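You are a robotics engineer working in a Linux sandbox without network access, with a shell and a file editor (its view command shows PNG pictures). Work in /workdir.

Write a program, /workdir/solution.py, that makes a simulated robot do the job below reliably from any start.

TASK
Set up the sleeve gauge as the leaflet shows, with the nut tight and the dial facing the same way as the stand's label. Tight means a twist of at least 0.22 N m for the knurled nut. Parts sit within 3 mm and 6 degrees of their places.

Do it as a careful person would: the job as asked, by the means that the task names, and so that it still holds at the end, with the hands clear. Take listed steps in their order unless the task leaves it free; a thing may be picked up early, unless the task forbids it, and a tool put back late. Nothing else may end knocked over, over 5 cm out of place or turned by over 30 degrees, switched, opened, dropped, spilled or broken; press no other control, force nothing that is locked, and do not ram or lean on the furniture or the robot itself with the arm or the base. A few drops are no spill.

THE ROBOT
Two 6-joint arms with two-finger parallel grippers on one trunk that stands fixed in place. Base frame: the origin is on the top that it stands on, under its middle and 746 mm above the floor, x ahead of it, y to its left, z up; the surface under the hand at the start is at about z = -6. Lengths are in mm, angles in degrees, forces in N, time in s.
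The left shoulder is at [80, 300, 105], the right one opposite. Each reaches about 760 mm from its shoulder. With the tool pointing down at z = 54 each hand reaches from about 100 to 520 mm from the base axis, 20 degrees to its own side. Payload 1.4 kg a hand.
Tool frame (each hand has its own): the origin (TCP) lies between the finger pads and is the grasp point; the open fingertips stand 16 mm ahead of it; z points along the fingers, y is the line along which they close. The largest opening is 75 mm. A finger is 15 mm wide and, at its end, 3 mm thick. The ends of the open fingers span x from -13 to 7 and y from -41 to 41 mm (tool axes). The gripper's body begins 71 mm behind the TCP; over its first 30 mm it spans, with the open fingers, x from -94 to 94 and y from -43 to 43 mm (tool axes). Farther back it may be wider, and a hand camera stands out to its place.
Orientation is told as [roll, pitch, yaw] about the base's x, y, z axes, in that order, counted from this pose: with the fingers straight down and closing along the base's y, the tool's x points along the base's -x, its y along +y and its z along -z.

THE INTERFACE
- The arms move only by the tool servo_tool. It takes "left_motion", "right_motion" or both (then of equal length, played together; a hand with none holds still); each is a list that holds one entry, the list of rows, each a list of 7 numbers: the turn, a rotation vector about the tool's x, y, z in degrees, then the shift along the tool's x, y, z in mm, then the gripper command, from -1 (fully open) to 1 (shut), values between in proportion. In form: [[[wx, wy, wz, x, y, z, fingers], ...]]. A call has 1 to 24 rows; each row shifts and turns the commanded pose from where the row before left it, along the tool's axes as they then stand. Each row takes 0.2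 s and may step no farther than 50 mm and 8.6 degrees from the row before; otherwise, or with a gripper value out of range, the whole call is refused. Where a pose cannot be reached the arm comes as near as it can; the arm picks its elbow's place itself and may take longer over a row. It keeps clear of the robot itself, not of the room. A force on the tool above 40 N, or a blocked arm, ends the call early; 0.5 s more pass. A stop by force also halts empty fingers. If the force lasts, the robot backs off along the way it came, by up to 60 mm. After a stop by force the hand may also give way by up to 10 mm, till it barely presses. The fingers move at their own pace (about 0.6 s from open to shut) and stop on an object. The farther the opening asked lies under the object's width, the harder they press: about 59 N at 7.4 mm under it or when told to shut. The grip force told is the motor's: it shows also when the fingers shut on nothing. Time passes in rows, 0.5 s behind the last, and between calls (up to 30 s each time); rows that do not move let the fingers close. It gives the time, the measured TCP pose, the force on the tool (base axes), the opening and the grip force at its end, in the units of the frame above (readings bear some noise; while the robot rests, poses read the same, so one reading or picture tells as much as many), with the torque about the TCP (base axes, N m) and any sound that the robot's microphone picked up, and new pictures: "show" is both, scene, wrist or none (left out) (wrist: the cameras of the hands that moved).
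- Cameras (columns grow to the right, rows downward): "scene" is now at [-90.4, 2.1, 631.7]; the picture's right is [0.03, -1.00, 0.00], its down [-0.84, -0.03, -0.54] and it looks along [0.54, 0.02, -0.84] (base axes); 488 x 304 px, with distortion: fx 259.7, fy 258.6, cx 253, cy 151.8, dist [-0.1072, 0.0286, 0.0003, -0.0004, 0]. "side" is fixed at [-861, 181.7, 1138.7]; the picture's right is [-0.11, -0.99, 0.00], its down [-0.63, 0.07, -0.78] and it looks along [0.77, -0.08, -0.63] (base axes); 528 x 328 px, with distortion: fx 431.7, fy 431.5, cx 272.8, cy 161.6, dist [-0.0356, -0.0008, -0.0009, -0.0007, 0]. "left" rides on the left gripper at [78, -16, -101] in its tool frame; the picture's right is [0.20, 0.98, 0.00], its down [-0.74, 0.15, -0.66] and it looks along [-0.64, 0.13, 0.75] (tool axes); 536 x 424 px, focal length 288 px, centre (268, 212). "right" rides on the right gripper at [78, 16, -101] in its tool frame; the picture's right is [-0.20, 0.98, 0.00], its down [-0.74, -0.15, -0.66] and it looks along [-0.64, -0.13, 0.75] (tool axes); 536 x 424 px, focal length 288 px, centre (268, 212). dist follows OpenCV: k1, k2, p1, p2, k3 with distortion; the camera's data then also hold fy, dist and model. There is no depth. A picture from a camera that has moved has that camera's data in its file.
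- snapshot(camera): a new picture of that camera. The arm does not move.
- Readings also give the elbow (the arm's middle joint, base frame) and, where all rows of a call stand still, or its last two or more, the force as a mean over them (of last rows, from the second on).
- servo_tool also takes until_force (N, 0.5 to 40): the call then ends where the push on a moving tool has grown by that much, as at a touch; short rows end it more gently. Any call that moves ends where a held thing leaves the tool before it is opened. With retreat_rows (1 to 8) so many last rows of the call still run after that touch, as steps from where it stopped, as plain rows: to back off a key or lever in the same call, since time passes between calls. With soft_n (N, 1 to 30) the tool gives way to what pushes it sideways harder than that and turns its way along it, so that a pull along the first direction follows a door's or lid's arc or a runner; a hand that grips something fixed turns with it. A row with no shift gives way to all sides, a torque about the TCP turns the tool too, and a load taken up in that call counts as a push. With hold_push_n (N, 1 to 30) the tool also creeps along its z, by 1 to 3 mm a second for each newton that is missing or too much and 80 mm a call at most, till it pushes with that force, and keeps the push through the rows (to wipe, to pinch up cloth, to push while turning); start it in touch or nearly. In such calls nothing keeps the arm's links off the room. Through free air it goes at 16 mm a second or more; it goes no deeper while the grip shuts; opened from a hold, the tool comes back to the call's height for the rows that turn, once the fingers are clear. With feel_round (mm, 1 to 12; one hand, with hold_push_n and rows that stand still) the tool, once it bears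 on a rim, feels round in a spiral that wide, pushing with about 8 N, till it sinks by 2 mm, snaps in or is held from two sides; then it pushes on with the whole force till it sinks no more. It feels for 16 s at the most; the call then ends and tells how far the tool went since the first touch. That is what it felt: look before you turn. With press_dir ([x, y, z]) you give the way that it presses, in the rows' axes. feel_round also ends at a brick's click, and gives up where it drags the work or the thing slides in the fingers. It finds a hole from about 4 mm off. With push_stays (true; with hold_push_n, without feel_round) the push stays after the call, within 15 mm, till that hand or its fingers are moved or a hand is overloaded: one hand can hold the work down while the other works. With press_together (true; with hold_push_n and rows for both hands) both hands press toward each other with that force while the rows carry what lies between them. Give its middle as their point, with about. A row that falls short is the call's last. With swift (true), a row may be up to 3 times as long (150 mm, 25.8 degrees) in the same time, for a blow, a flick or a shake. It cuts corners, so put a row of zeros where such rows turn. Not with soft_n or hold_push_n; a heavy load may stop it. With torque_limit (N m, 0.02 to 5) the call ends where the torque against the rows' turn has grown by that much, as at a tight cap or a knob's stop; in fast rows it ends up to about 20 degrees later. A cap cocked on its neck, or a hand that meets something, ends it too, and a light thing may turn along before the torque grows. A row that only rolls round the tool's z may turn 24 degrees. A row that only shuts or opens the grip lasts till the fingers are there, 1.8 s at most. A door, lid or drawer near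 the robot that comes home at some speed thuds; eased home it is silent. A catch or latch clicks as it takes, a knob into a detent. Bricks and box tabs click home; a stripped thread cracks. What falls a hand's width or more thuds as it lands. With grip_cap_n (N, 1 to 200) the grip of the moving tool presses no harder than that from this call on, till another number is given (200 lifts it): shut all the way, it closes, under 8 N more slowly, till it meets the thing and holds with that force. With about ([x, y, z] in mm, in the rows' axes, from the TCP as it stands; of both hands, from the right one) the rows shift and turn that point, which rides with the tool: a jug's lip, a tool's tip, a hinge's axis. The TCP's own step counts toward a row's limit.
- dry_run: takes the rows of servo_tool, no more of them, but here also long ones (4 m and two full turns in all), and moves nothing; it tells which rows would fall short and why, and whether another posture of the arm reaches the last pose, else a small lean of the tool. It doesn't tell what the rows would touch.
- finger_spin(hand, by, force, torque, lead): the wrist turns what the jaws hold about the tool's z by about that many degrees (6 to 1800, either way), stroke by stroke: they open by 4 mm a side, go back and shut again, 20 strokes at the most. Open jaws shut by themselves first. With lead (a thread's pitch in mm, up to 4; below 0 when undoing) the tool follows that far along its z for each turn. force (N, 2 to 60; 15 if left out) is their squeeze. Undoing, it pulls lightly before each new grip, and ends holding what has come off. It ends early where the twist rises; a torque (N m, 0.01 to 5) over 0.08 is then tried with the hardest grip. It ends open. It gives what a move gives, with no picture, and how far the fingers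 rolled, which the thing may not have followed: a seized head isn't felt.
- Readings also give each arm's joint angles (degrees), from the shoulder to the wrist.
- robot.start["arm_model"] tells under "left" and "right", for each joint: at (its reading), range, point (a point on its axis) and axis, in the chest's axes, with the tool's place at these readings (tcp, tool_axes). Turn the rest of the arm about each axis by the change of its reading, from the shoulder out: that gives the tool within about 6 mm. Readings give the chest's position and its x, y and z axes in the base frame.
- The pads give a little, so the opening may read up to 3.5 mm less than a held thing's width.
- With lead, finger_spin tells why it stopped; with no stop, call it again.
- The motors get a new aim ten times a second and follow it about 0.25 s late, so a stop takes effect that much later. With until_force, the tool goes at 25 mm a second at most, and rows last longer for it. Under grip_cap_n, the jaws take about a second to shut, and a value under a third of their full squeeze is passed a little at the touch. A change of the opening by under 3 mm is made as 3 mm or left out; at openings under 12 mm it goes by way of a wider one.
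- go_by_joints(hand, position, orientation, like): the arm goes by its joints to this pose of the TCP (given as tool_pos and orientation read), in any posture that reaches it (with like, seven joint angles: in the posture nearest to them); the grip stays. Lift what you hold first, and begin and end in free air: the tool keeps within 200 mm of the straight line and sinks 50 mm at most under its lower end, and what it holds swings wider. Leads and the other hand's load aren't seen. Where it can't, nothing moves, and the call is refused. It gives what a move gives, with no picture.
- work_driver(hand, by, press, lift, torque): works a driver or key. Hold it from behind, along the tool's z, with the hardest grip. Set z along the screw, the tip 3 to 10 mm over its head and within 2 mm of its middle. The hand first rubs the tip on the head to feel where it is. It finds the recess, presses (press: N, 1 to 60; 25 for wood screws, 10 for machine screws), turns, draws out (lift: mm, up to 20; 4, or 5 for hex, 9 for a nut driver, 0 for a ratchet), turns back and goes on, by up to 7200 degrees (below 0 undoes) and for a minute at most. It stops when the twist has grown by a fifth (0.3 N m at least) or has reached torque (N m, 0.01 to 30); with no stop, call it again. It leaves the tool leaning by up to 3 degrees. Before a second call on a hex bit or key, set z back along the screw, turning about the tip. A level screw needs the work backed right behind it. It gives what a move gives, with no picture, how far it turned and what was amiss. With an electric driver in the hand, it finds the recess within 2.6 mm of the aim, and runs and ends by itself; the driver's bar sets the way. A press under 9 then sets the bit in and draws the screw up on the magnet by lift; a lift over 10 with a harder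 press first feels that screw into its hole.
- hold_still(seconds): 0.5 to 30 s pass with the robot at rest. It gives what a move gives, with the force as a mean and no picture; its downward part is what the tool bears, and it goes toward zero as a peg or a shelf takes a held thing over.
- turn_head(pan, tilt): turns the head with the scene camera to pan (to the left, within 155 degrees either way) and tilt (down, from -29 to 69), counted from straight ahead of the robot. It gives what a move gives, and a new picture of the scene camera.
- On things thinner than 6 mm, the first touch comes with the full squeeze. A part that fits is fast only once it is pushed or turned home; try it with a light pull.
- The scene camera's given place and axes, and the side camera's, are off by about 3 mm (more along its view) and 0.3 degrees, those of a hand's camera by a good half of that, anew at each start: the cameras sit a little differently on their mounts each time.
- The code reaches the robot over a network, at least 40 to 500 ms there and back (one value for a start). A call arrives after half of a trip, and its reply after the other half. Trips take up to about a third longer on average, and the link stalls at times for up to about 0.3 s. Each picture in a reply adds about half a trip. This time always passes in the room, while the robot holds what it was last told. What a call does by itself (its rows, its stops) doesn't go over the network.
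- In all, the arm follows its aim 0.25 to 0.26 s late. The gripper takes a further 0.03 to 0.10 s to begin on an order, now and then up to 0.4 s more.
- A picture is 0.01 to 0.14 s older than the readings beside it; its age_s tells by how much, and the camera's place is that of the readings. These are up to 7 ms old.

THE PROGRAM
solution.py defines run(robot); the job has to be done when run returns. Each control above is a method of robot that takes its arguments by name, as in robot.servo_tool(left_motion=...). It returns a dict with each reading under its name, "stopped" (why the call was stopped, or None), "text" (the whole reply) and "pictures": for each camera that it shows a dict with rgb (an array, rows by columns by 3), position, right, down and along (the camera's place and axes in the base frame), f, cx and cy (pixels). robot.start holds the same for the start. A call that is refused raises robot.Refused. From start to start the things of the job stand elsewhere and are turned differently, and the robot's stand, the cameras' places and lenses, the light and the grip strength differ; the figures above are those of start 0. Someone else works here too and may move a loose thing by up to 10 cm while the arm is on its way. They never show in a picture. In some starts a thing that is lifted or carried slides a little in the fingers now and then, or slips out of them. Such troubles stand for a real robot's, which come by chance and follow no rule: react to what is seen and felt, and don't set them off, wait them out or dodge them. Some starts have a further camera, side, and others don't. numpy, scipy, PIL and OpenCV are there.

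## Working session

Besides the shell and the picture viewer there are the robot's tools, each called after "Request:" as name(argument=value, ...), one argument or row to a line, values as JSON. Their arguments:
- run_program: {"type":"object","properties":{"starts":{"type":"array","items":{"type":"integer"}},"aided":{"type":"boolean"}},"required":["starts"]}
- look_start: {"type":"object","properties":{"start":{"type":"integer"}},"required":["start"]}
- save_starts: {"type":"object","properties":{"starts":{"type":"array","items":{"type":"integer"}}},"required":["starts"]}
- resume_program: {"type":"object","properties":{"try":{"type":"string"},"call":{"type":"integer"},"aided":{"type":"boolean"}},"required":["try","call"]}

Start 0 reads:
clock: 0.0
left_tool_pos: [396.7, 294.7, 123.9]
left_orientation: [-0.6, 0.8, 0.2]
left_force: [-0.4, -0.2, -0.1]
left_moment: [0.03, -0.01, 0.0]
left_gripper_width: 75.0
left_gripper_force: 0.0
left_joint angles: [0.5, 25.3, 0.0, 74.0, 81.5, 89.4, 0.7]
left_elbow: [193.0, 299.0, 343.9]
right_tool_pos: [396.1, -295.2, 128.8]
right_orientation: [0.5, 1.7, -0.2]
right_force: [-0.7, -0.6, -0.1]
right_moment: [0.0, -0.02, 0.01]
right_gripper_width: 75.0
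right_gripper_force: 0.0
right_joint angles: [0.5, 26.1, 0.0, 71.9, 83.7, 89.5, 0.7]
right_elbow: [196.0, -299.0, 342.0]
chest position: [0.0, -0.0, 105.1]
chest axes: [[1.0, 0.0, 0.0], [0.0, 1.0, 0.0], [0.0, 0.0, 1.0]]
head pan, tilt: [1.7, 57.3]
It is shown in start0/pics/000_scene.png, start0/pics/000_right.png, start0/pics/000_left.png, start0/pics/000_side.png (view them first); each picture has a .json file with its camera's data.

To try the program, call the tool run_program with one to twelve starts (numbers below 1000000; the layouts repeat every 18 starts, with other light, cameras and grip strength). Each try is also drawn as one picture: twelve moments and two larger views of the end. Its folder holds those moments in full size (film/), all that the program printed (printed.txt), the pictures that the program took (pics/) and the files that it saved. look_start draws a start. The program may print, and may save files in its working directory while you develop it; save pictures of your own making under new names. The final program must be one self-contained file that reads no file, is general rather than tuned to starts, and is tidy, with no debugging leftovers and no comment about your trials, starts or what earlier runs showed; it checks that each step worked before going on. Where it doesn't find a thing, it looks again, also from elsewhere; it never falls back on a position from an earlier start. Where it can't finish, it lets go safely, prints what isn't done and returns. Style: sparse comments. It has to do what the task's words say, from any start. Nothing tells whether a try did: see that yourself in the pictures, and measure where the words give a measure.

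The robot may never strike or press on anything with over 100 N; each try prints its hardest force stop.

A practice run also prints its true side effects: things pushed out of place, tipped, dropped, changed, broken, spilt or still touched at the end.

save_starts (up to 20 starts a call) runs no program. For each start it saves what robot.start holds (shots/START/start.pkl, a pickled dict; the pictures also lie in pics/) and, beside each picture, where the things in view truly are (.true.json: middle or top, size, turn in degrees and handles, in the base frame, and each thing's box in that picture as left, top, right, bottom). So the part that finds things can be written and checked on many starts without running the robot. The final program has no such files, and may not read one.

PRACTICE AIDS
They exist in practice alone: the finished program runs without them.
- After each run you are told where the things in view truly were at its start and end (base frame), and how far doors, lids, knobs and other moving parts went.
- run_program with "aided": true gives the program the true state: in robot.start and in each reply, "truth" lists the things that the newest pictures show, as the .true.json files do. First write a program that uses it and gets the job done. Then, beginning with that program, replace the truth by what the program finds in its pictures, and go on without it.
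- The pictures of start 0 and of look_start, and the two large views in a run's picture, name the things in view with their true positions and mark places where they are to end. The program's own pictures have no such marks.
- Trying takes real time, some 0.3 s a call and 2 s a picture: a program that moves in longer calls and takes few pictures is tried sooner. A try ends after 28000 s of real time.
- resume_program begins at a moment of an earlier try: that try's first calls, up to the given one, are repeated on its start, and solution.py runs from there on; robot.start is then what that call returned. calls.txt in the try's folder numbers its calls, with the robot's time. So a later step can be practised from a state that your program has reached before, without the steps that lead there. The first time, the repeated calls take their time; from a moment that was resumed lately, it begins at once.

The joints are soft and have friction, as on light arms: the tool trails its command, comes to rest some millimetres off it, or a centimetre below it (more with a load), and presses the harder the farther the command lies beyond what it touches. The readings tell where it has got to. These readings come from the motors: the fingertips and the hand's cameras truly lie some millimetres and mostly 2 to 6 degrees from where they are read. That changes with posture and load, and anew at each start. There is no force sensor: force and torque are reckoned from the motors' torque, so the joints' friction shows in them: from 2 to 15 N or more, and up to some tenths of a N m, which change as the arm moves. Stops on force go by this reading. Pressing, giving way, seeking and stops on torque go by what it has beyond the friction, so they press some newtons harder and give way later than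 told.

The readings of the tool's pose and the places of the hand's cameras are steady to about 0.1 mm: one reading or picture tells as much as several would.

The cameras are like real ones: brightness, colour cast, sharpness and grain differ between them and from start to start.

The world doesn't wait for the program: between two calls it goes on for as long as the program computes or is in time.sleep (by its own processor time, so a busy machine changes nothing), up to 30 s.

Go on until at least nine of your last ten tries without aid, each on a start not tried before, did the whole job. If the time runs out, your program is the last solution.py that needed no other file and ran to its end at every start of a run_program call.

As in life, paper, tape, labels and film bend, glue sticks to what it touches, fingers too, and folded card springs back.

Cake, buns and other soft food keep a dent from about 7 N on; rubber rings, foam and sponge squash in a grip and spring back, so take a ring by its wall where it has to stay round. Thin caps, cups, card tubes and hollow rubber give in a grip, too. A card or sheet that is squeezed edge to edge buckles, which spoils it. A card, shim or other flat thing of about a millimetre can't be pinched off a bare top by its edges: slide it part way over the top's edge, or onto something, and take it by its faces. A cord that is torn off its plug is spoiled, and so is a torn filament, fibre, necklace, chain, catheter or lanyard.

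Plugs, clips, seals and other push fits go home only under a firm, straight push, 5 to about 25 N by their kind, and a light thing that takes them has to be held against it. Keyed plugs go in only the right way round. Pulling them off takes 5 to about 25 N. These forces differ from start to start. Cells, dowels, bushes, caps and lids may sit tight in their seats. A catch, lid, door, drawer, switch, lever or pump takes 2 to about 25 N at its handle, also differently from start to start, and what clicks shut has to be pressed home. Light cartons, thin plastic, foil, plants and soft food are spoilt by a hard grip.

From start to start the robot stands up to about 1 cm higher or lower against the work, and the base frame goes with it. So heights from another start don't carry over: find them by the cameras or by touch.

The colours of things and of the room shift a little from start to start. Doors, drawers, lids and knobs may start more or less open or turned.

```bash
cd /workdir; ls -laR . | head -50; for f in start0/pics/*.json; do echo $f; cat $f; echo; done; nproc; python3 -V
```

```text
.:
total 16
drwxr-xr-x  4 agent agent 4096 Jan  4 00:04 .
drwxr-xr-x 22 root  root  4096 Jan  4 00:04 ..
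drwxr-xr-x  2 agent agent 4096 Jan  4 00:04 pics
drwxr-xr-x  3 agent agent 4096 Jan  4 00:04 start0

./pics:
total 8
drwxr-xr-x 2 agent agent 4096 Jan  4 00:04 .
drwxr-xr-x 4 agent agent 4096 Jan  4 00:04 ..

./start0:
total 12
drwxr-xr-x 3 agent agent 4096 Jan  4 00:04 .
drwxr-xr-x 4 agent agent 4096 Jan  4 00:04 ..
drwxr-xr-x 2 agent agent 4096 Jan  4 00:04 pics

./start0/pics:
total 1044
drwxr-xr-x 2 agent agent   4096 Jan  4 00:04 .
drwxr-xr-x 3 agent agent   4096 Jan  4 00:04 ..
-rw-r--r-- 1 agent agent    195 Jan  1  1970 000_left.json
-rw-r--r-- 1 agent agent 262197 Jan  1  1970 000_left.png
-rw-r--r-- 1 agent agent    195 Jan  1  1970 000_right.json
-rw-r--r-- 1 agent agent 271606 Jan  1  1970 000_right.png
-rw-r--r-- 1 agent agent    272 Jan  1  1970 000_scene.json
-rw-r--r-- 1 agent agent 228306 Jan  1  1970 000_scene.png
-rw-r--r-- 1 agent agent    279 Jan  1  1970 000_side.json
-rw-r--r-- 1 agent agent 274144 Jan  1  1970 000_side.png
start0/pics/000_left.json
{"position": [320.5, 279.6, 225.2], "right": [-0.206, 0.9785, -0.0073], "down": [0.7478, 0.1622, 0.6437], "along": [0.6312, 0.1272, -0.7651], "f": 288.5, "cx": 268.0, "cy": 212.0, "age_s": 0.044}
start0/pics/000_right.json
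{"position": [320.8, -278.8, 231.3], "right": [0.2073, 0.9783, 0.0025], "down": [0.7568, -0.162, 0.6332], "along": [0.6199, -0.1294, -0.774], "f": 288.5, "cx": 268.0, "cy": 212.0, "age_s": 0.021}
start0/pics/000_scene.json
{"position": [-90.4, 2.1, 631.7], "right": [0.0303, -0.9995, 0.0], "down": [-0.8415, -0.0255, -0.5397], "along": [0.5394, 0.0164, -0.8419], "f": 259.7, "cx": 253.0, "cy": 151.8, "fy": 258.6, "dist": [-0.1072, 0.0286, 0.0003, -0.0004, 0], "model": "radial", "age_s": 0.022}
start0/pics/000_side.json
{"position": [-861.0, 181.7, 1138.7], "right": [-0.1078, -0.9942, 0.0], "down": [-0.6282, 0.0681, -0.7751], "along": [0.7706, -0.0835, -0.6318], "f": 431.7, "cx": 272.8, "cy": 161.6, "fy": 431.5, "dist": [-0.0356, -0.0008, -0.0009, -0.0007, 0], "model": "radial", "age_s": 0.029}
2
Python 3.13.15
```

View /workdir/start0/pics/000_scene.png

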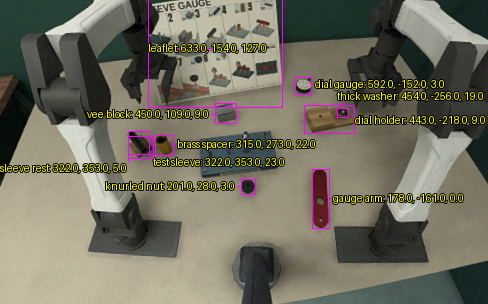

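View /workdir/start0/pics/000_right.png

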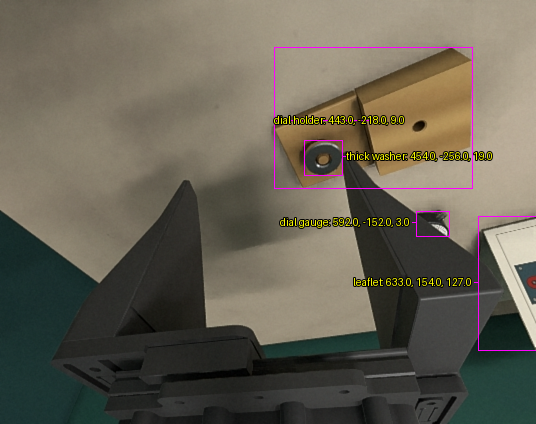

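View /workdir/start0/pics/000_left.png

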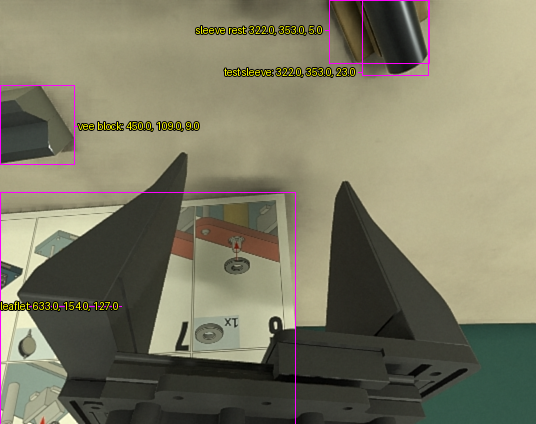

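View /workdir/start0/pics/000_side.png

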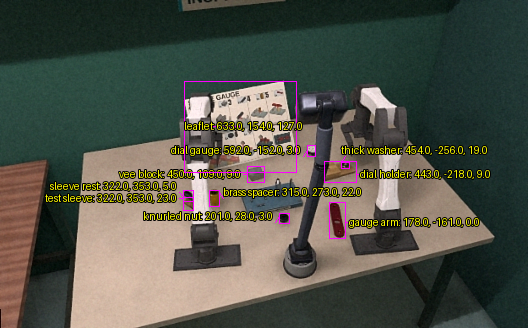

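Request:
save_starts(
  starts=[0,1,2,3,4,5,6,7,8,9,10,11,12,13,14,15,16,17],
)

```text
shots/0: start.pkl, pics/000_scene.true.json, pics/000_right.true.json, pics/000_left.true.json, pics/000_side.true.json
shots/1: start.pkl, pics/000_scene.true.json, pics/000_right.true.json, pics/000_left.true.json, pics/000_side.true.json
shots/2: start.pkl, pics/000_scene.true.json, pics/000_right.true.json, pics/000_left.true.json, pics/000_side.true.json
shots/3: start.pkl, pics/000_scene.true.json, pics/000_right.true.json, pics/000_left.true.json, pics/000_side.true.json
shots/4: start.pkl, pics/000_scene.true.json, pics/000_right.true.json, pics/000_left.true.json, pics/000_side.true.json
shots/5: start.pkl, pics/000_scene.true.json, pics/000_right.true.json, pics/000_left.true.json, pics/000_side.true.json
shots/6: start.pkl, pics/000_scene.true.json, pics/000_right.true.json, pics/000_left.true.json, pics/000_side.true.json
shots/7: start.pkl, pics/000_scene.true.json, pics/000_right.true.json, pics/000_left.true.json, pics/000_side.true.json
shots/8: start.pkl, pics/000_scene.true.json, pics/000_right.true.json, pics/000_left.true.json, pics/000_side.true.json
shots/9: start.pkl, pics/000_scene.true.json, pics/000_right.true.json, pics/000_left.true.json, pics/000_side.true.json
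shots/10: start.pkl, pics/000_scene.true.json, pics/000_right.true.json, pics/000_left.true.json, pics/000_side.true.json
shots/11: start.pkl, pics/000_scene.true.json, pics/000_right.true.json, pics/000_left.true.json, pics/000_side.true.json
shots/12: start.pkl, pics/000_scene.true.json, pics/000_right.true.json, pics/000_left.true.json, pics/000_side.true.json
shots/13: start.pkl, pics/000_scene.true.json, pics/000_right.true.json, pics/000_left.true.json, pics/000_side.true.json
shots/14: start.pkl, pics/000_scene.true.json, pics/000_right.true.json, pics/000_left.true.json, pics/000_side.true.json
shots/15: start.pkl, pics/000_scene.true.json, pics/000_right.true.json, pics/000_left.true.json, pics/000_side.true.json
shots/16: start.pkl, pics/000_scene.true.json, pics/000_right.true.json, pics/000_left.true.json, pics/000_side.true.json
shots/17: start.pkl, pics/000_scene.true.json, pics/000_right.true.json, pics/000_left.true.json, pics/000_side.true.json
```

```bash
cd /workdir; ls shots/0 shots/0/pics; cat shots/0/pics/000_scene.true.json; echo; cat shots/1/pics/000_scene.true.json; python3 -c "
import pickle
d=pickle.load(open('shots/0/start.pkl','rb'))
for k,v in d.items():
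    if k=='pictures':
        for c,p in v.items(): print(c,{a:(b if a!='rgb' else b.shape) for a,b in p.items()})
    else: print(k,v)
"; pip list 2>/dev/null; free -g; which gcc g++ cc
```

```text
shots/0:
pics
start.pkl

shots/0/pics:
000_left.json
000_left.png
000_left.true.json
000_right.json
000_right.png
000_right.true.json
000_scene.json
000_scene.png
000_scene.true.json
000_side.json
000_side.png
000_side.true.json
{"time_s": 0.0, "things": [{"name": "vee block", "centre": [450.0, 109.0, 9.0], "size": [44.0, 56.0, 30.0], "yaw": 19.0, "tilt": 0, "foot_top_z": [-6.0, 24.0], "box": [215, 103, 236, 123]}, {"name": "test sleeve", "centre": [322.0, 353.0, 23.0], "size": [24.0, 24.0, 80.0], "yaw": -45.0, "tilt": 90, "foot_top_z": [10.0, 36.0], "box": [128, 131, 149, 154]}, {"name": "brass spacer", "centre": [315.0, 273.0, 22.0], "size": [34.0, 34.0, 55.0], "yaw": -175.0, "tilt": 0, "foot_top_z": [-6.0, 49.0], "box": [155, 135, 173, 155]}, {"name": "gauge arm", "centre": [178.0, -161.0, 0.0], "size": [161.0, 36.0, 12.0], "yaw": 176.0, "tilt": 0, "foot_top_z": [-6.0, 6.0], "box": [312, 169, 329, 228]}, {"name": "thick washer", "centre": [454.0, -256.0, 19.0], "size": [32.0, 32.0, 6.0], "yaw": -74.0, "tilt": 0, "foot_top_z": [16.0, 22.0], "box": [337, 108, 348, 117]}, {"name": "dial gauge", "centre": [592.0, -152.0, 3.0], "size": [54.0, 18.0, 90.0], "yaw": 57.0, "tilt": 90, "foot_top_z": [-6.0, 12.0], "box": [295, 77, 311, 94]}, {"name": "knurled nut", "centre": [201.0, 28.0, 3.0], "size": [36.0, 36.0, 18.0], "yaw": -16.0, "tilt": 0, "foot_top_z": [-6.0, 12.0], "box": [241, 179, 255, 194]}, {"name": "sleeve rest", "centre": [322.0, 353.0, 5.0], "size": [50.0, 60.0, 22.0], "yaw": -45.0, "tilt": 0, "foot_top_z": [-6.0, 16.0], "box": [128, 136, 153, 158]}, {"name": "dial holder",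 "centre": [443.0, -218.0, 9.0], "size": [140.0, 70.0, 30.0], "yaw": -74.0, "tilt": 0, "foot_top_z": [-6.0, 24.0], "box": [304, 105, 354, 133]}, {"name": "leaflet", "centre": [633.0, 154.0, 127.0], "size": [420.0, 193.0, 265.0], "yaw": -75.0, "tilt": 0, "foot_top_z": [-6.0, 260.0], "box": [148, -12, 282, 107]}]}
{"time_s": 0.0, "things": [{"name": "vee block", "centre": [151.0, -7.0, 6.0], "size": [44.0, 56.0, 30.0], "yaw": 123.0, "tilt": 0, "foot_top_z": [-9.0, 21.0], "box": [241, 159, 264, 185]}, {"name": "test sleeve", "centre": [260.0, 383.0, 20.0], "size": [24.0, 24.0, 80.0], "yaw": -95.0, "tilt": 90, "foot_top_z": [7.0, 33.0], "box": [125, 129, 138, 154]}, {"name": "brass spacer", "centre": [280.0, 213.0, 19.0], "size": [34.0, 34.0, 55.0], "yaw": -66.0, "tilt": 0, "foot_top_z": [-9.0, 46.0], "box": [175, 125, 191, 144]}, {"name": "gauge arm", "centre": [144.0, -155.0, -3.0], "size": [161.0, 36.0, 12.0], "yaw": 109.0, "tilt": 0, "foot_top_z": [-9.0, 3.0], "box": [277, 162, 327, 188]}, {"name": "thick washer", "centre": [355.0, -251.0, 16.0], "size": [32.0, 32.0, 6.0], "yaw": -95.0, "tilt": 0, "foot_top_z": [13.0, 19.0], "box": [319, 110, 329, 118]}, {"name": "dial gauge", "centre": [426.0, 20.0, 0.0], "size": [54.0, 18.0, 90.0], "yaw": 89.0, "tilt": 90, "foot_top_z": [-9.0, 9.0], "box": [236, 92, 251, 112]}, {"name": "knurled nut", "centre": [432.0, 141.0, 0.0], "size": [36.0, 36.0, 18.0], "yaw": 36.0, "tilt": 0, "foot_top_z": [-9.0, 9.0], "box": [204, 95, 215, 105]}, {"name": "dial holder", "centre": [358.0, -211.0, 6.0], "size": [140.0, 70.0, 30.0], "yaw": -95.0, "tilt": 0, "foot_top_z": [-9.0, 21.0], "box": [290, 103, 332, 126]}, {"name": "sleeve rest", "centre": [260.0, 383.0, 2.0], "size": [50.0, 60.0, 22.0], "yaw": -95.0, "tilt": 0, "foot_top_z": [-9.0, 13.0],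 "box": [131, 135, 144, 154]}, {"name": "leaflet", "centre": [622.0, 92.0, 124.0], "size": [420.0, 193.0, 265.0], "yaw": -89.0, "tilt": 0, "foot_top_z": [-9.0, 256.0], "box": [149, -11, 285, 86]}]}stopped None
text clock: 0.0
left_tool_pos: [396.7, 294.7, 123.9]
left_orientation: [-0.6, 0.8, 0.2]
left_force: [-0.4, -0.2, -0.1]
left_moment: [0.03, -0.01, 0.0]
left_gripper_width: 75.0
left_gripper_force: 0.0
left_joint angles: [0.5, 25.3, 0.0, 74.0, 81.5, 89.4, 0.7]
left_elbow: [193.0, 299.0, 343.9]
right_tool_pos: [396.1, -295.2, 128.8]
right_orientation: [0.5, 1.7, -0.2]
right_force: [-0.7, -0.6, -0.1]
right_moment: [0.0, -0.02, 0.01]
right_gripper_width: 75.0
right_gripper_force: 0.0
right_joint angles: [0.5, 26.1, 0.0, 71.9, 83.7, 89.5, 0.7]
right_elbow: [196.0, -299.0, 342.0]
chest position: [0.0, -0.0, 105.1]
chest axes: [[1.0, 0.0, 0.0], [0.0, 1.0, 0.0], [0.0, 0.0, 1.0]]
head pan, tilt: [1.7, 57.3]
clock 0.0
left_tool_pos [396.7, 294.7, 123.9]
left_orientation [-0.6, 0.8, 0.2]
left_force [-0.4, -0.2, -0.1]
left_moment [0.03, -0.01, 0.0]
left_gripper_width 75.0
left_gripper_force 0.0
left_joint angles [0.5, 25.3, 0.0, 74.0, 81.5, 89.4, 0.7]
left_elbow [193.0, 299.0, 343.9]
right_tool_pos [396.1, -295.2, 128.8]
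right_orientation [0.5, 1.7, -0.2]
right_force [-0.7, -0.6, -0.1]
right_moment [0.0, -0.02, 0.01]
right_gripper_width 75.0
right_gripper_force 0.0
right_joint angles [0.5, 26.1, 0.0, 71.9, 83.7, 89.5, 0.7]
right_elbow [196.0, -299.0, 342.0]
chest position [0.0, -0.0, 105.1]
chest axes [[1.0, 0.0, 0.0], [0.0, 1.0, 0.0], [0.0, 0.0, 1.0]]
head pan, tilt [1.7, 57.3]
scene {'position': array([-90.4,   2.1, 631.7]), 'right': array([ 0.0303, -0.9995,  0.    ]), 'down': array([-0.8415, -0.0255, -0.5397]), 'along': array([ 0.5394,  0.0164, -0.8419]), 'f': 259.7, 'cx': 253.0, 'cy': 151.8, 'fy': 258.6, 'dist': array([-0.1072,  0.0286,  0.0003, -0.0004,  0.    ]), 'model': 'radial', 'age_s': 0.022, 'rgb': (304, 488, 3)}
right {'position': array([ 320.8, -278.8,  231.3]), 'right': array([0.2073, 0.9783, 0.0025]), 'down': array([ 0.7568, -0.162 ,  0.6332]), 'along': array([ 0.6199, -0.1294, -0.774 ]), 'f': 288.5, 'cx': 268.0, 'cy': 212.0, 'age_s': 0.021, 'rgb': (424, 536, 3)}
left {'position': array([320.5, 279.6, 225.2]), 'right': array([-0.206 ,  0.9785, -0.0073]), 'down': array([0.7478, 0.1622, 0.6437]), 'along': array([ 0.6312,  0.1272, -0.7651]), 'f': 288.5, 'cx': 268.0, 'cy': 212.0, 'age_s': 0.044, 'rgb': (424, 536, 3)}
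side {'position': array([-861. ,  181.7, 1138.7]), 'right': array([-0.1078, -0.9942,  0.    ]), 'down': array([-0.6282,  0.0681, -0.7751]), 'along': array([ 0.7706, -0.0835, -0.6318]), 'f': 431.7, 'cx': 272.8, 'cy': 161.6, 'fy': 431.5, 'dist': array([-0.0356, -0.0008, -0.0009, -0.0007,  0.    ]), 'model': 'radial', 'age_s': 0.029, 'rgb': (328, 528, 3)}
arm_model {'left': {'at': [0.51, 25.28, 0.0, 74.0, 81.55, 89.36, 0.74], 'range': [[-148.0, 173.0], [-88.0, 118.0], [0.0, 0.0], [2.0, 175.0], [-88.0, 88.0], [2.0, 178.0], [-118.0, 118.0]], 'point': [[60.0, 300.0, -40.9], [80.0, 299.8, 0.0], [80.0, 299.8, 0.0], [192.7, 298.8, 238.8], [444.2, 296.6, 258.5], [482.6, 296.3, 183.9], [442.6, 296.2, 149.2]], 'axis': [[0.0, 0.0, -1.0], [0.0088, 1.0, 0.0], [0.0, 0.0, 0.0], [0.0088, 1.0, 0.0], [0.0088, 1.0, 0.0], [0.9999, -0.0088, -0.0145], [0.0146, 0.0111, 0.9998]], 'slides': [False, False, False, False, False, False, False], 'tcp': [396.7, 294.6, 18.8], 'tool_axes': [[-0.9999, -0.0041, 0.0146], [-0.0042, 0.9999, -0.011], [-0.0146, -0.0111, -0.9998]]}, 'right': {'at': [0.49, 26.06, 0.0, 71.9, 83.69, 89.51, 0.71], 'range': [[-148.0, 173.0], [-88.0, 118.0], [0.0, 0.0], [2.0, 175.0], [-88.0, 88.0], [2.0, 178.0], [-118.0, 118.0]], 'point': [[60.0, -300.0, -40.9], [80.0, -299.8, 0.0], [80.0, -299.8, 0.0], [196.0, -298.8, 237.2], [446.9, -296.7, 262.7], [484.3, -296.4, 187.6], [443.8, -296.4, 153.5]], 'axis': [[0.0, 0.0, 1.0], [-0.0086, 1.0, 0.0], [0.0, 0.0, 0.0], [-0.0086, 1.0, 0.0], [-0.0086, 1.0, 0.0], [-0.9996, -0.0086, 0.0287], [-0.0288, 0.0082, -0.9996]], 'slides': [False, False, False, False, False, False, False], 'tcp': [396.0, -295.2, 23.8], 'tool_axes': [[-0.9996, 0.0038, 0.0288], [0.0041, 1.0, 0.0081], [-0.0288, 0.0082, -0.9996]]}}
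               total        used        free      shared  buff/cache   available
Mem:               3           0           3           0           0           3
Swap:              0           0           0which: no gcc in (/usr/local/sbin:/usr/local/bin:/usr/sbin:/usr/bin:/sbin:/bin)
which: no g++ in (/usr/local/sbin:/usr/local/bin:/usr/sbin:/usr/bin:/sbin:/bin)
which: no cc in (/usr/local/sbin:/usr/local/bin:/usr/sbin:/usr/bin:/sbin:/bin)
```

```bash
cd /workdir; mkdir -p dev v; cat > dev/mont.py <<'E'
import pickle,cv2,numpy as np,json
ims=[]
for s in range(18):
    d=pickle.load(open(f'shots/{s}/start.pkl','rb'))
    im=d['pictures']['scene']['rgb'][:,:,::-1]
    print(s,im.shape,d['pictures']['scene']['position'],d['pictures']['scene']['f'],d['head pan, tilt'],list(d['pictures']),d['pictures']['left']['rgb'].shape,d['pictures']['left']['f'],d['left_tool_pos'],d['right_tool_pos'])
    im=cv2.resize(im,(660,412),interpolation=cv2.INTER_CUBIC)
    cv2.putText(im,str(s),(5,25),0,1,(0,255,255),2)
    ims.append(im)
for k in range(2):
    cv2.imwrite(f'v/m{k}.png',np.vstack([np.hstack(ims[k*9+i*3:k*9+i*3+3]) for i in range(3)]))
for s in range(18):
    T={}
    import glob
    for f in glob.glob(f'shots/{s}/pics/*.true.json'):
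        for t in json.load(open(f))['things']: T[t['name']]=t
    print(s)
    for n in sorted(T): t=T[n]; print('   ',n,t['centre'],t['size'],t['yaw'],t['tilt'],{k:v for k,v in t.items() if k not in('name','centre','size','yaw','tilt','box')})
E
python3 dev/mont.py; python3 -c "
import pkgutil; print(sorted(m.name for m in pkgutil.iter_modules() if 'site-packages' in str(m.module_finder)))"
```

```text
0 (304, 488, 3) [-90.4   2.1 631.7] 259.7 [1.7, 57.3] ['scene', 'right', 'left', 'side'] (424, 536, 3) 288.5 [396.7, 294.7, 123.9] [396.1, -295.2, 128.8]
1 (304, 488, 3) [-97.   -1.2 625.1] 225.1 [-1.1, 63.1] ['scene', 'right', 'left', 'side'] (424, 536, 3) 288.5 [397.0, 294.7, 115.2] [397.6, -295.2, 120.7]
2 (304, 488, 3) [-95.4  -1.6 626.6] 280.0 [-1.5, 61.8] ['scene', 'right', 'left', 'side'] (424, 536, 3) 288.5 [397.0, 294.3, 116.6] [398.2, -295.7, 121.5]
['OpenGL', 'PIL', 'absl', 'etils', 'fsspec', 'glfw', 'importlib_resources', 'mujoco', 'numpy', 'scipy', 'typing_extensions', 'zipp']Traceback (most recent call last):
  File "/workdir/dev/mont.py", line 6, in <module>
    print(s,im.shape,d['pictures']['scene']['position'],d['pictures']['scene']['f'],d['head pan, tilt'],list(d['pictures']),d['pictures']['left']['rgb'].shape,d['pictures']['left']['f'],d['left_tool_pos'],d['right_tool_pos'])
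                                                                                    ~^^^^^^^^^^^^^^^^^^
KeyError: 'head pan, tilt'
```

View /workdir/v/m0.png

```text
The path /workdir/v/m0.png does not exist. Please provide a valid path.
```

View /workdir/v/m1.png

```text
The path /workdir/v/m1.png does not exist. Please provide a valid path.
```

View /workdir/v/m0.png

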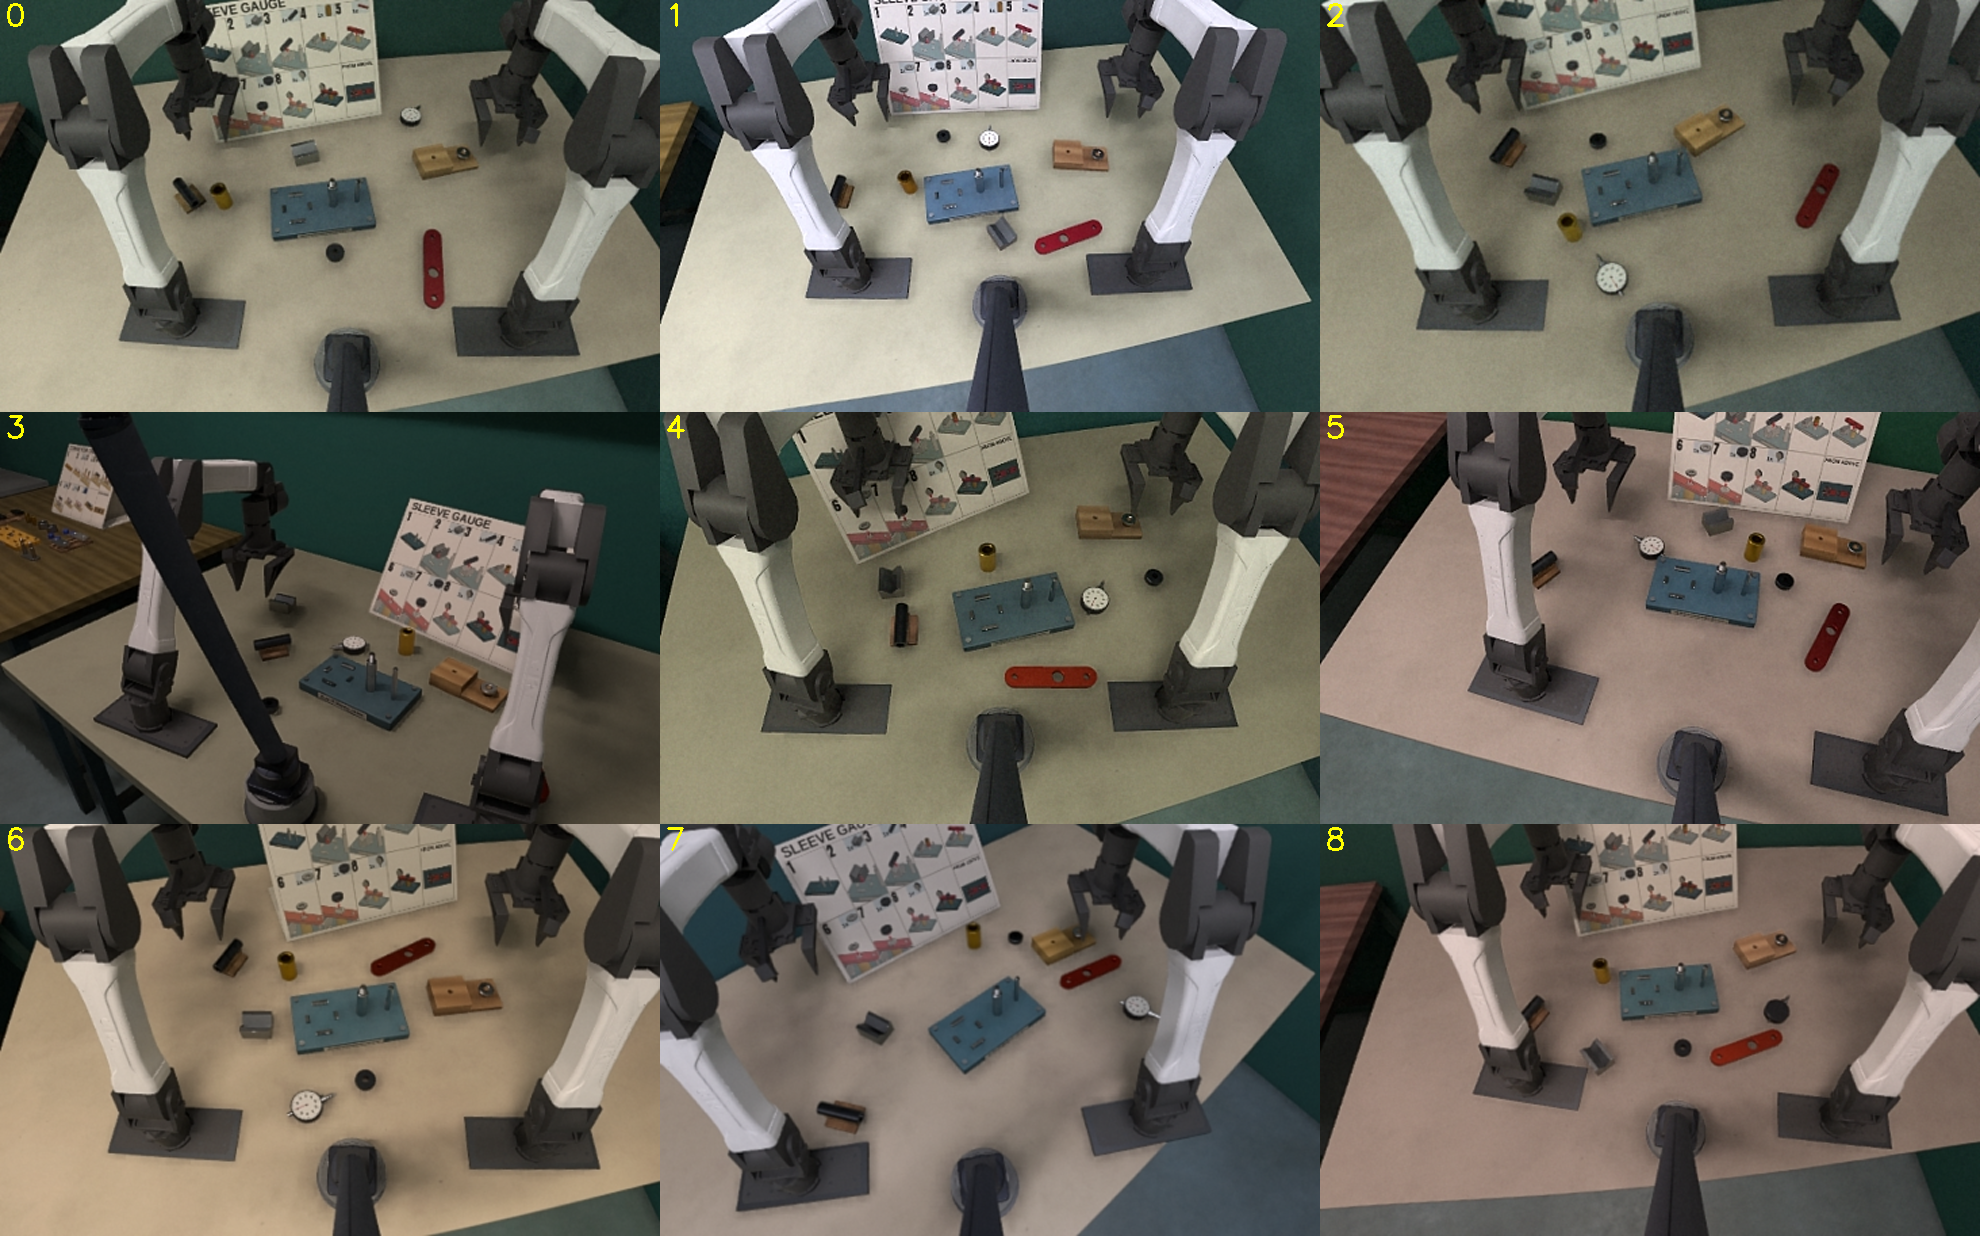

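View /workdir/v/m1.png

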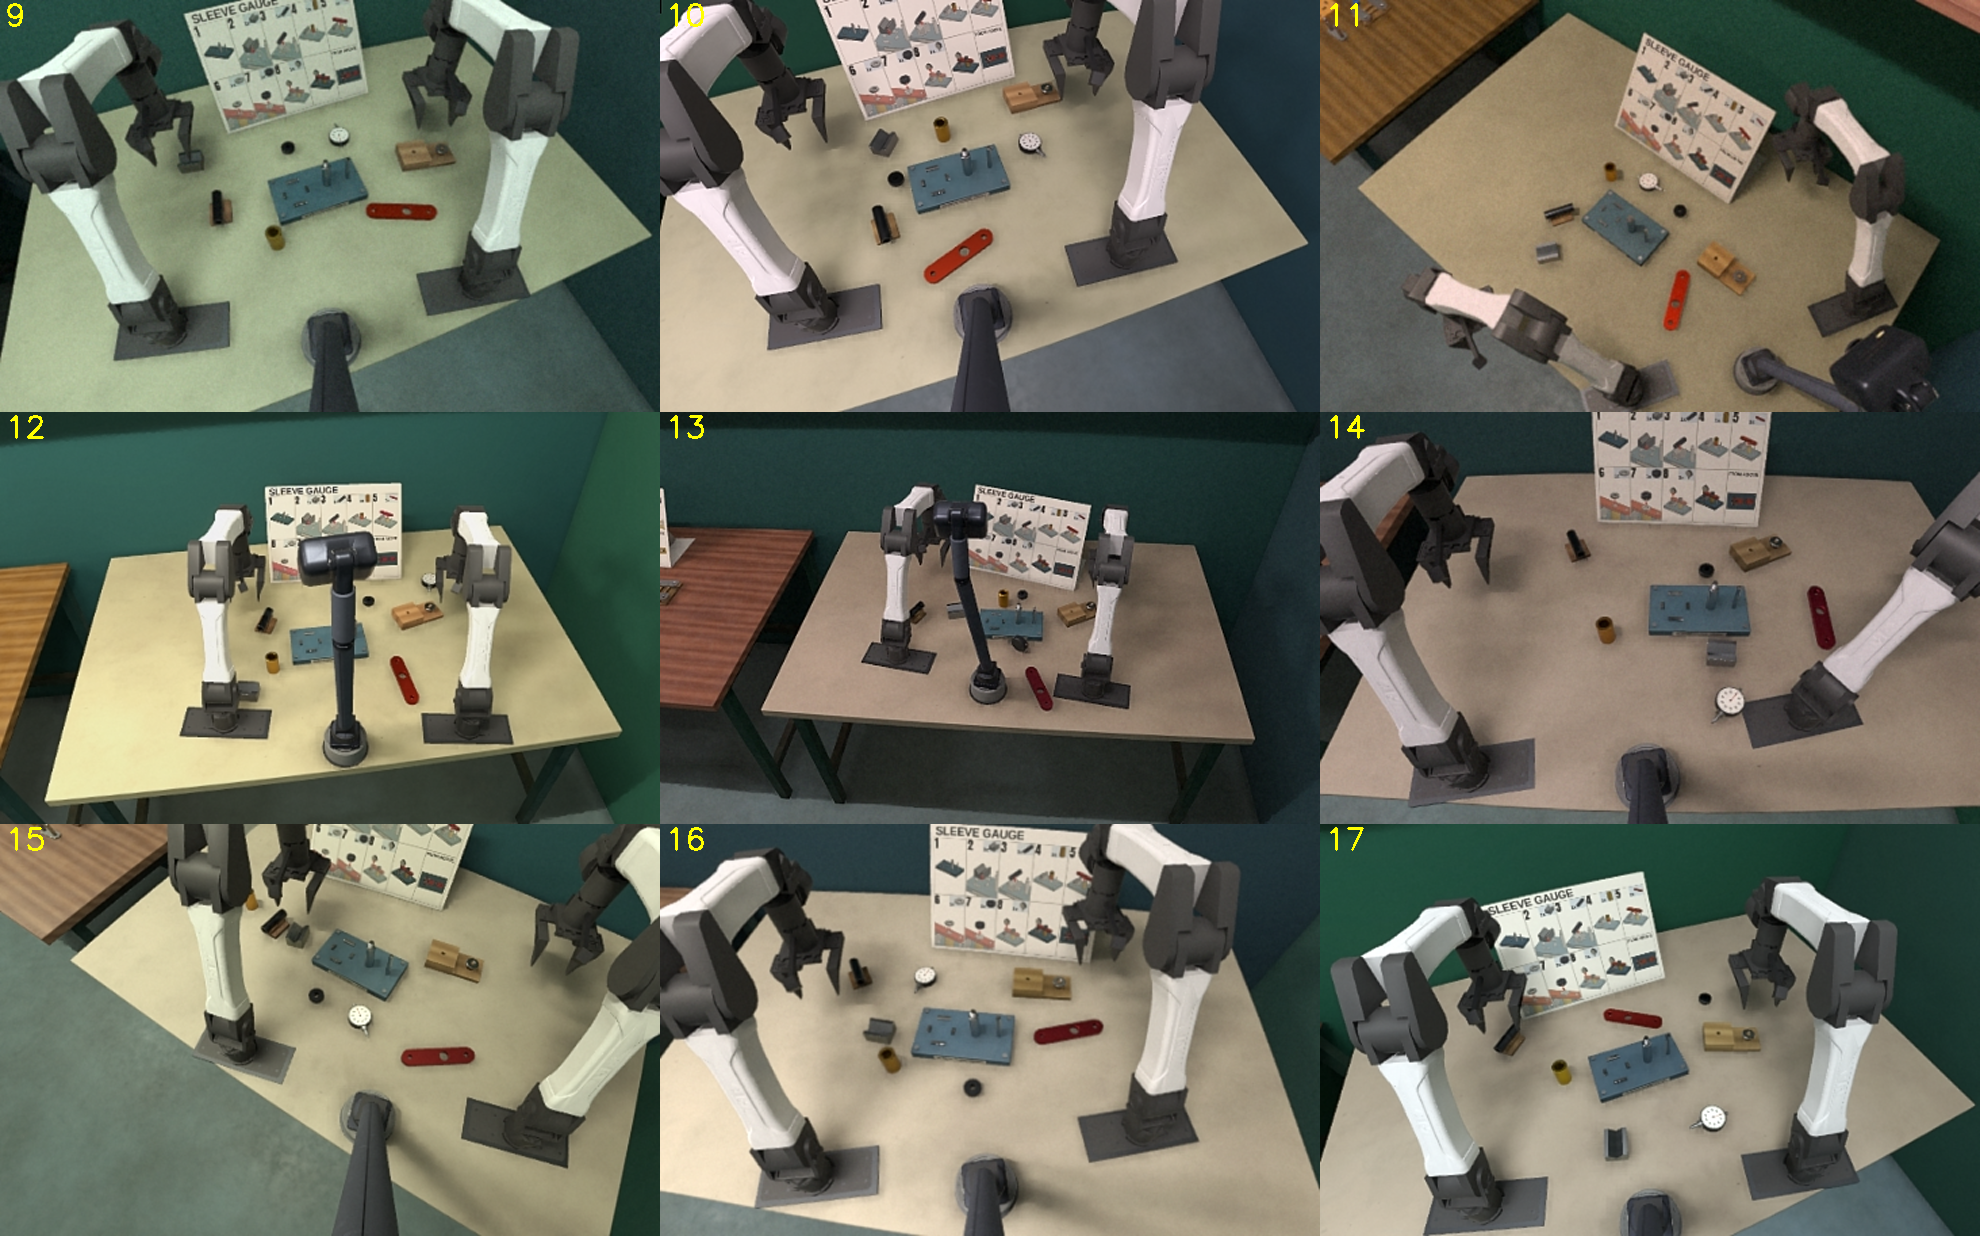

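```bash
cd /workdir; cat > dev/kin0.py <<'E'
import numpy as np
from scipy.spatial.transform import Rotation as Rot
R0=np.diag([-1.,1,-1])
def rot(axis,deg): 
    a=np.asarray(axis,float); return Rot.from_rotvec(a/np.linalg.norm(a)*np.radians(deg)).as_matrix()
def rpy2R(o): return Rot.from_euler('xyz',o,degrees=True).as_matrix()@R0
def R2rpy(R): return Rot.from_matrix(R@R0).as_euler('xyz',degrees=True)
E
cat dev/kin0.py > solution.py; cat >> solution.py <<'E'
import pickle,os,time
def run(robot):
    print(os.getcwd(), [m for m in dir(robot) if not m.startswith('_')])
    def go(h,p,o):
        try:
            r=robot.go_by_joints(hand=h,position=list(map(float,p)),orientation=list(map(float,o)))
        except robot.Refused as e:
            print('refused',p,o,e); return
        print(p,o,r['text'])
        s=robot.snapshot(camera=h)
        print(s.keys(),s['text'])
    n=np.array([np.cos(np.radians(15)),np.sin(np.radians(15)),0]); t=np.array([-n[1],n[0],0])
    c=np.array([633,154,0.])
    for z,d in((230,130),(130,170)):
        for u in (140,20,-100):
            go('left',c-n*d+t*u+[0,0,z],[0,-62,12])
    go('left',[300,330,130],[0,0,0])
    go('right',[330,-40,190],[0,-25,45])
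    go('right',[260,0,150],[0,-35,10])
    r=robot.servo_tool(right_motion=[[[0,0,0,0,0,-10,-1]]],show='both')
    print(r['text'], r.get('truth'))
    r=robot.dry_run(right_motion=[[[0,0,0,0,0,-400,-1]]])
    print(r)
E
```

```text
(no output)
```

Request:
run_program(
  starts=[0],
  aided=true,
)

```text
start 0: the program ran to its end; ended at 13 s after 20 calls; force stops 0; side effects: none; picture: runs/002_start0/film.png
truly, at the start (base frame, mm): vee block middle [450.0, 109.0, 9.0], turned 19.0 degrees; test sleeve middle [322.0, 353.0, 23.0], turned -45.0 degrees; brass spacer middle [315.0, 273.0, 22.0], turned -175.0 degrees; gauge arm middle [178.0, -161.0, 0.0], turned 176.0 degrees; thick washer middle [454.0, -256.0, 19.0], turned -74.0 degrees; dial gauge middle [592.0, -152.0, 3.0], turned 57.0 degrees; knurled nut middle [201.0, 28.0, 3.0], turned -16.0 degrees; sleeve rest middle [322.0, 353.0, 5.0], turned -45.0 degrees; dial holder middle [443.0, -218.0, 9.0], turned -74.0 degrees; leaflet middle [633.0, 154.0, 127.0], turned -75.0 degrees
truly, at the end (base frame, mm): vee block middle [450.0, 109.0, 9.0], turned 19.0 degrees; test sleeve middle [322.0, 353.0, 23.0], turned -45.0 degrees; brass spacer middle [315.0, 273.0, 22.0], turned -175.0 degrees; gauge arm middle [178.0, -161.0, 0.0], turned 176.0 degrees; thick washer middle [454.0, -256.0, 19.0], turned -74.0 degrees; dial gauge middle [592.0, -152.0, 3.0], turned 57.0 degrees; knurled nut middle [201.0, 28.0, 3.0], turned -16.0 degrees; sleeve rest middle [322.0, 353.0, 5.0], turned -45.0 degrees; dial holder middle [443.0, -218.0, 9.0], turned -74.0 degrees; leaflet middle [633.0, 154.0, 127.0], turned -75.0 degrees
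 0, 'foot_top_z': [16.0, 22.0]}, {'name': 'dial gauge', 'centre': [592.0, -152.0, 3.0], 'size': [54.0, 18.0, 90.0], 'yaw': 57.0, 'tilt': 90, 'foot_top_z': [-6.0, 12.0]}, {'name': 'knurled nut', 'centre': [201.0, 28.0, 3.0], 'size': [36.0, 36.0, 18.0], 'yaw': -16.0, 'tilt': 0, 'foot_top_z': [-6.0, 12.0]}, {'name': 'sleeve rest', 'centre': [322.0, 353.0, 5.0], 'size': [50.0, 60.0, 22.0], 'yaw': -45.0, 'tilt': 0, 'foot_top_z': [-6.0, 16.0]}, {'name': 'dial holder', 'centre': [443.0, -218.0, 9.0], 'size': [140.0, 70.0, 30.0], 'yaw': -74.0, 'tilt': 0, 'foot_top_z': [-6.0, 24.0]}, {'name': 'leaflet', 'centre': [633.0, 154.0, 127.0], 'size': [420.0, 193.0, 265.0], 'yaw': -75.0, 'tilt': 0, 'foot_top_z': [-6.0, 260.0]}]
{'stopped': None, 'text': 'right hand would fall short: row 1 (row 1: joint 4 at its end (1 is at the shoulder); short by 283.0 mm and 0.0 degrees; no clear posture reaches the last pose from here)', 'right hand would fall short': 'row 1 (row 1: joint 4 at its end (1 is at the shoulder); short by 283.0 mm and 0.0 degrees; no clear posture reaches the last pose from here)', 'truth': [{'name': 'vee block', 'centre': [450.0, 109.0, 9.0], 'size': [44.0, 56.0, 30.0], 'yaw': 19.0, 'tilt': 0, 'foot_top_z': [-6.0, 24.0]}, {'name': 'test sleeve', 'centre': [322.0, 353.0, 23.0], 'size': [24.0, 24.0, 80.0], 'yaw': -45.0, 'tilt': 90, 'foot_top_z': [10.0, 36.0]}, {'name': 'brass spacer', 'centre': [315.0, 273.0, 22.0], 'size': [34.0, 34.0, 55.0], 'yaw': -175.0, 'tilt': 0, 'foot_top_z': [-6.0, 49.0]}, {'name': 'gauge arm', 'centre': [178.0, -161.0, 0.0], 'size': [161.0, 36.0, 12.0], 'yaw': 176.0, 'tilt': 0, 'foot_top_z': [-6.0, 6.0]}, {'name': 'thick washer', 'centre': [454.0, -256.0, 19.0], 'size': [32.0, 32.0, 6.0], 'yaw': -74.0, 'tilt': 0, 'foot_top_z': [16.0, 22.0]}, {'name':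 'dial gauge', 'centre': [592.0, -152.0, 3.0], 'size': [54.0, 18.0, 90.0], 'yaw': 57.0, 'tilt': 90, 'foot_top_z': [-6.0, 12.0]}, {'name': 'knurled nut', 'centre': [201.0, 28.0, 3.0], 'size': [36.0, 36.0, 18.0], 'yaw': -16.0, 'tilt': 0, 'foot_top_z': [-6.0, 12.0]}, {'name': 'sleeve rest', 'centre': [322.0, 353.0, 5.0], 'size': [50.0, 60.0, 22.0], 'yaw': -45.0, 'tilt': 0, 'foot_top_z': [-6.0, 16.0]}, {'name': 'dial holder', 'centre': [443.0, -218.0, 9.0], 'size': [140.0, 70.0, 30.0], 'yaw': -74.0, 'tilt': 0, 'foot_top_z': [-6.0, 24.0]}, {'name': 'leaflet', 'centre': [633.0, 154.0, 127.0], 'size': [420.0, 193.0, 265.0], 'yaw': -75.0, 'tilt': 0, 'foot_top_z': [-6.0, 260.0]}], 'pictures': {}}
```

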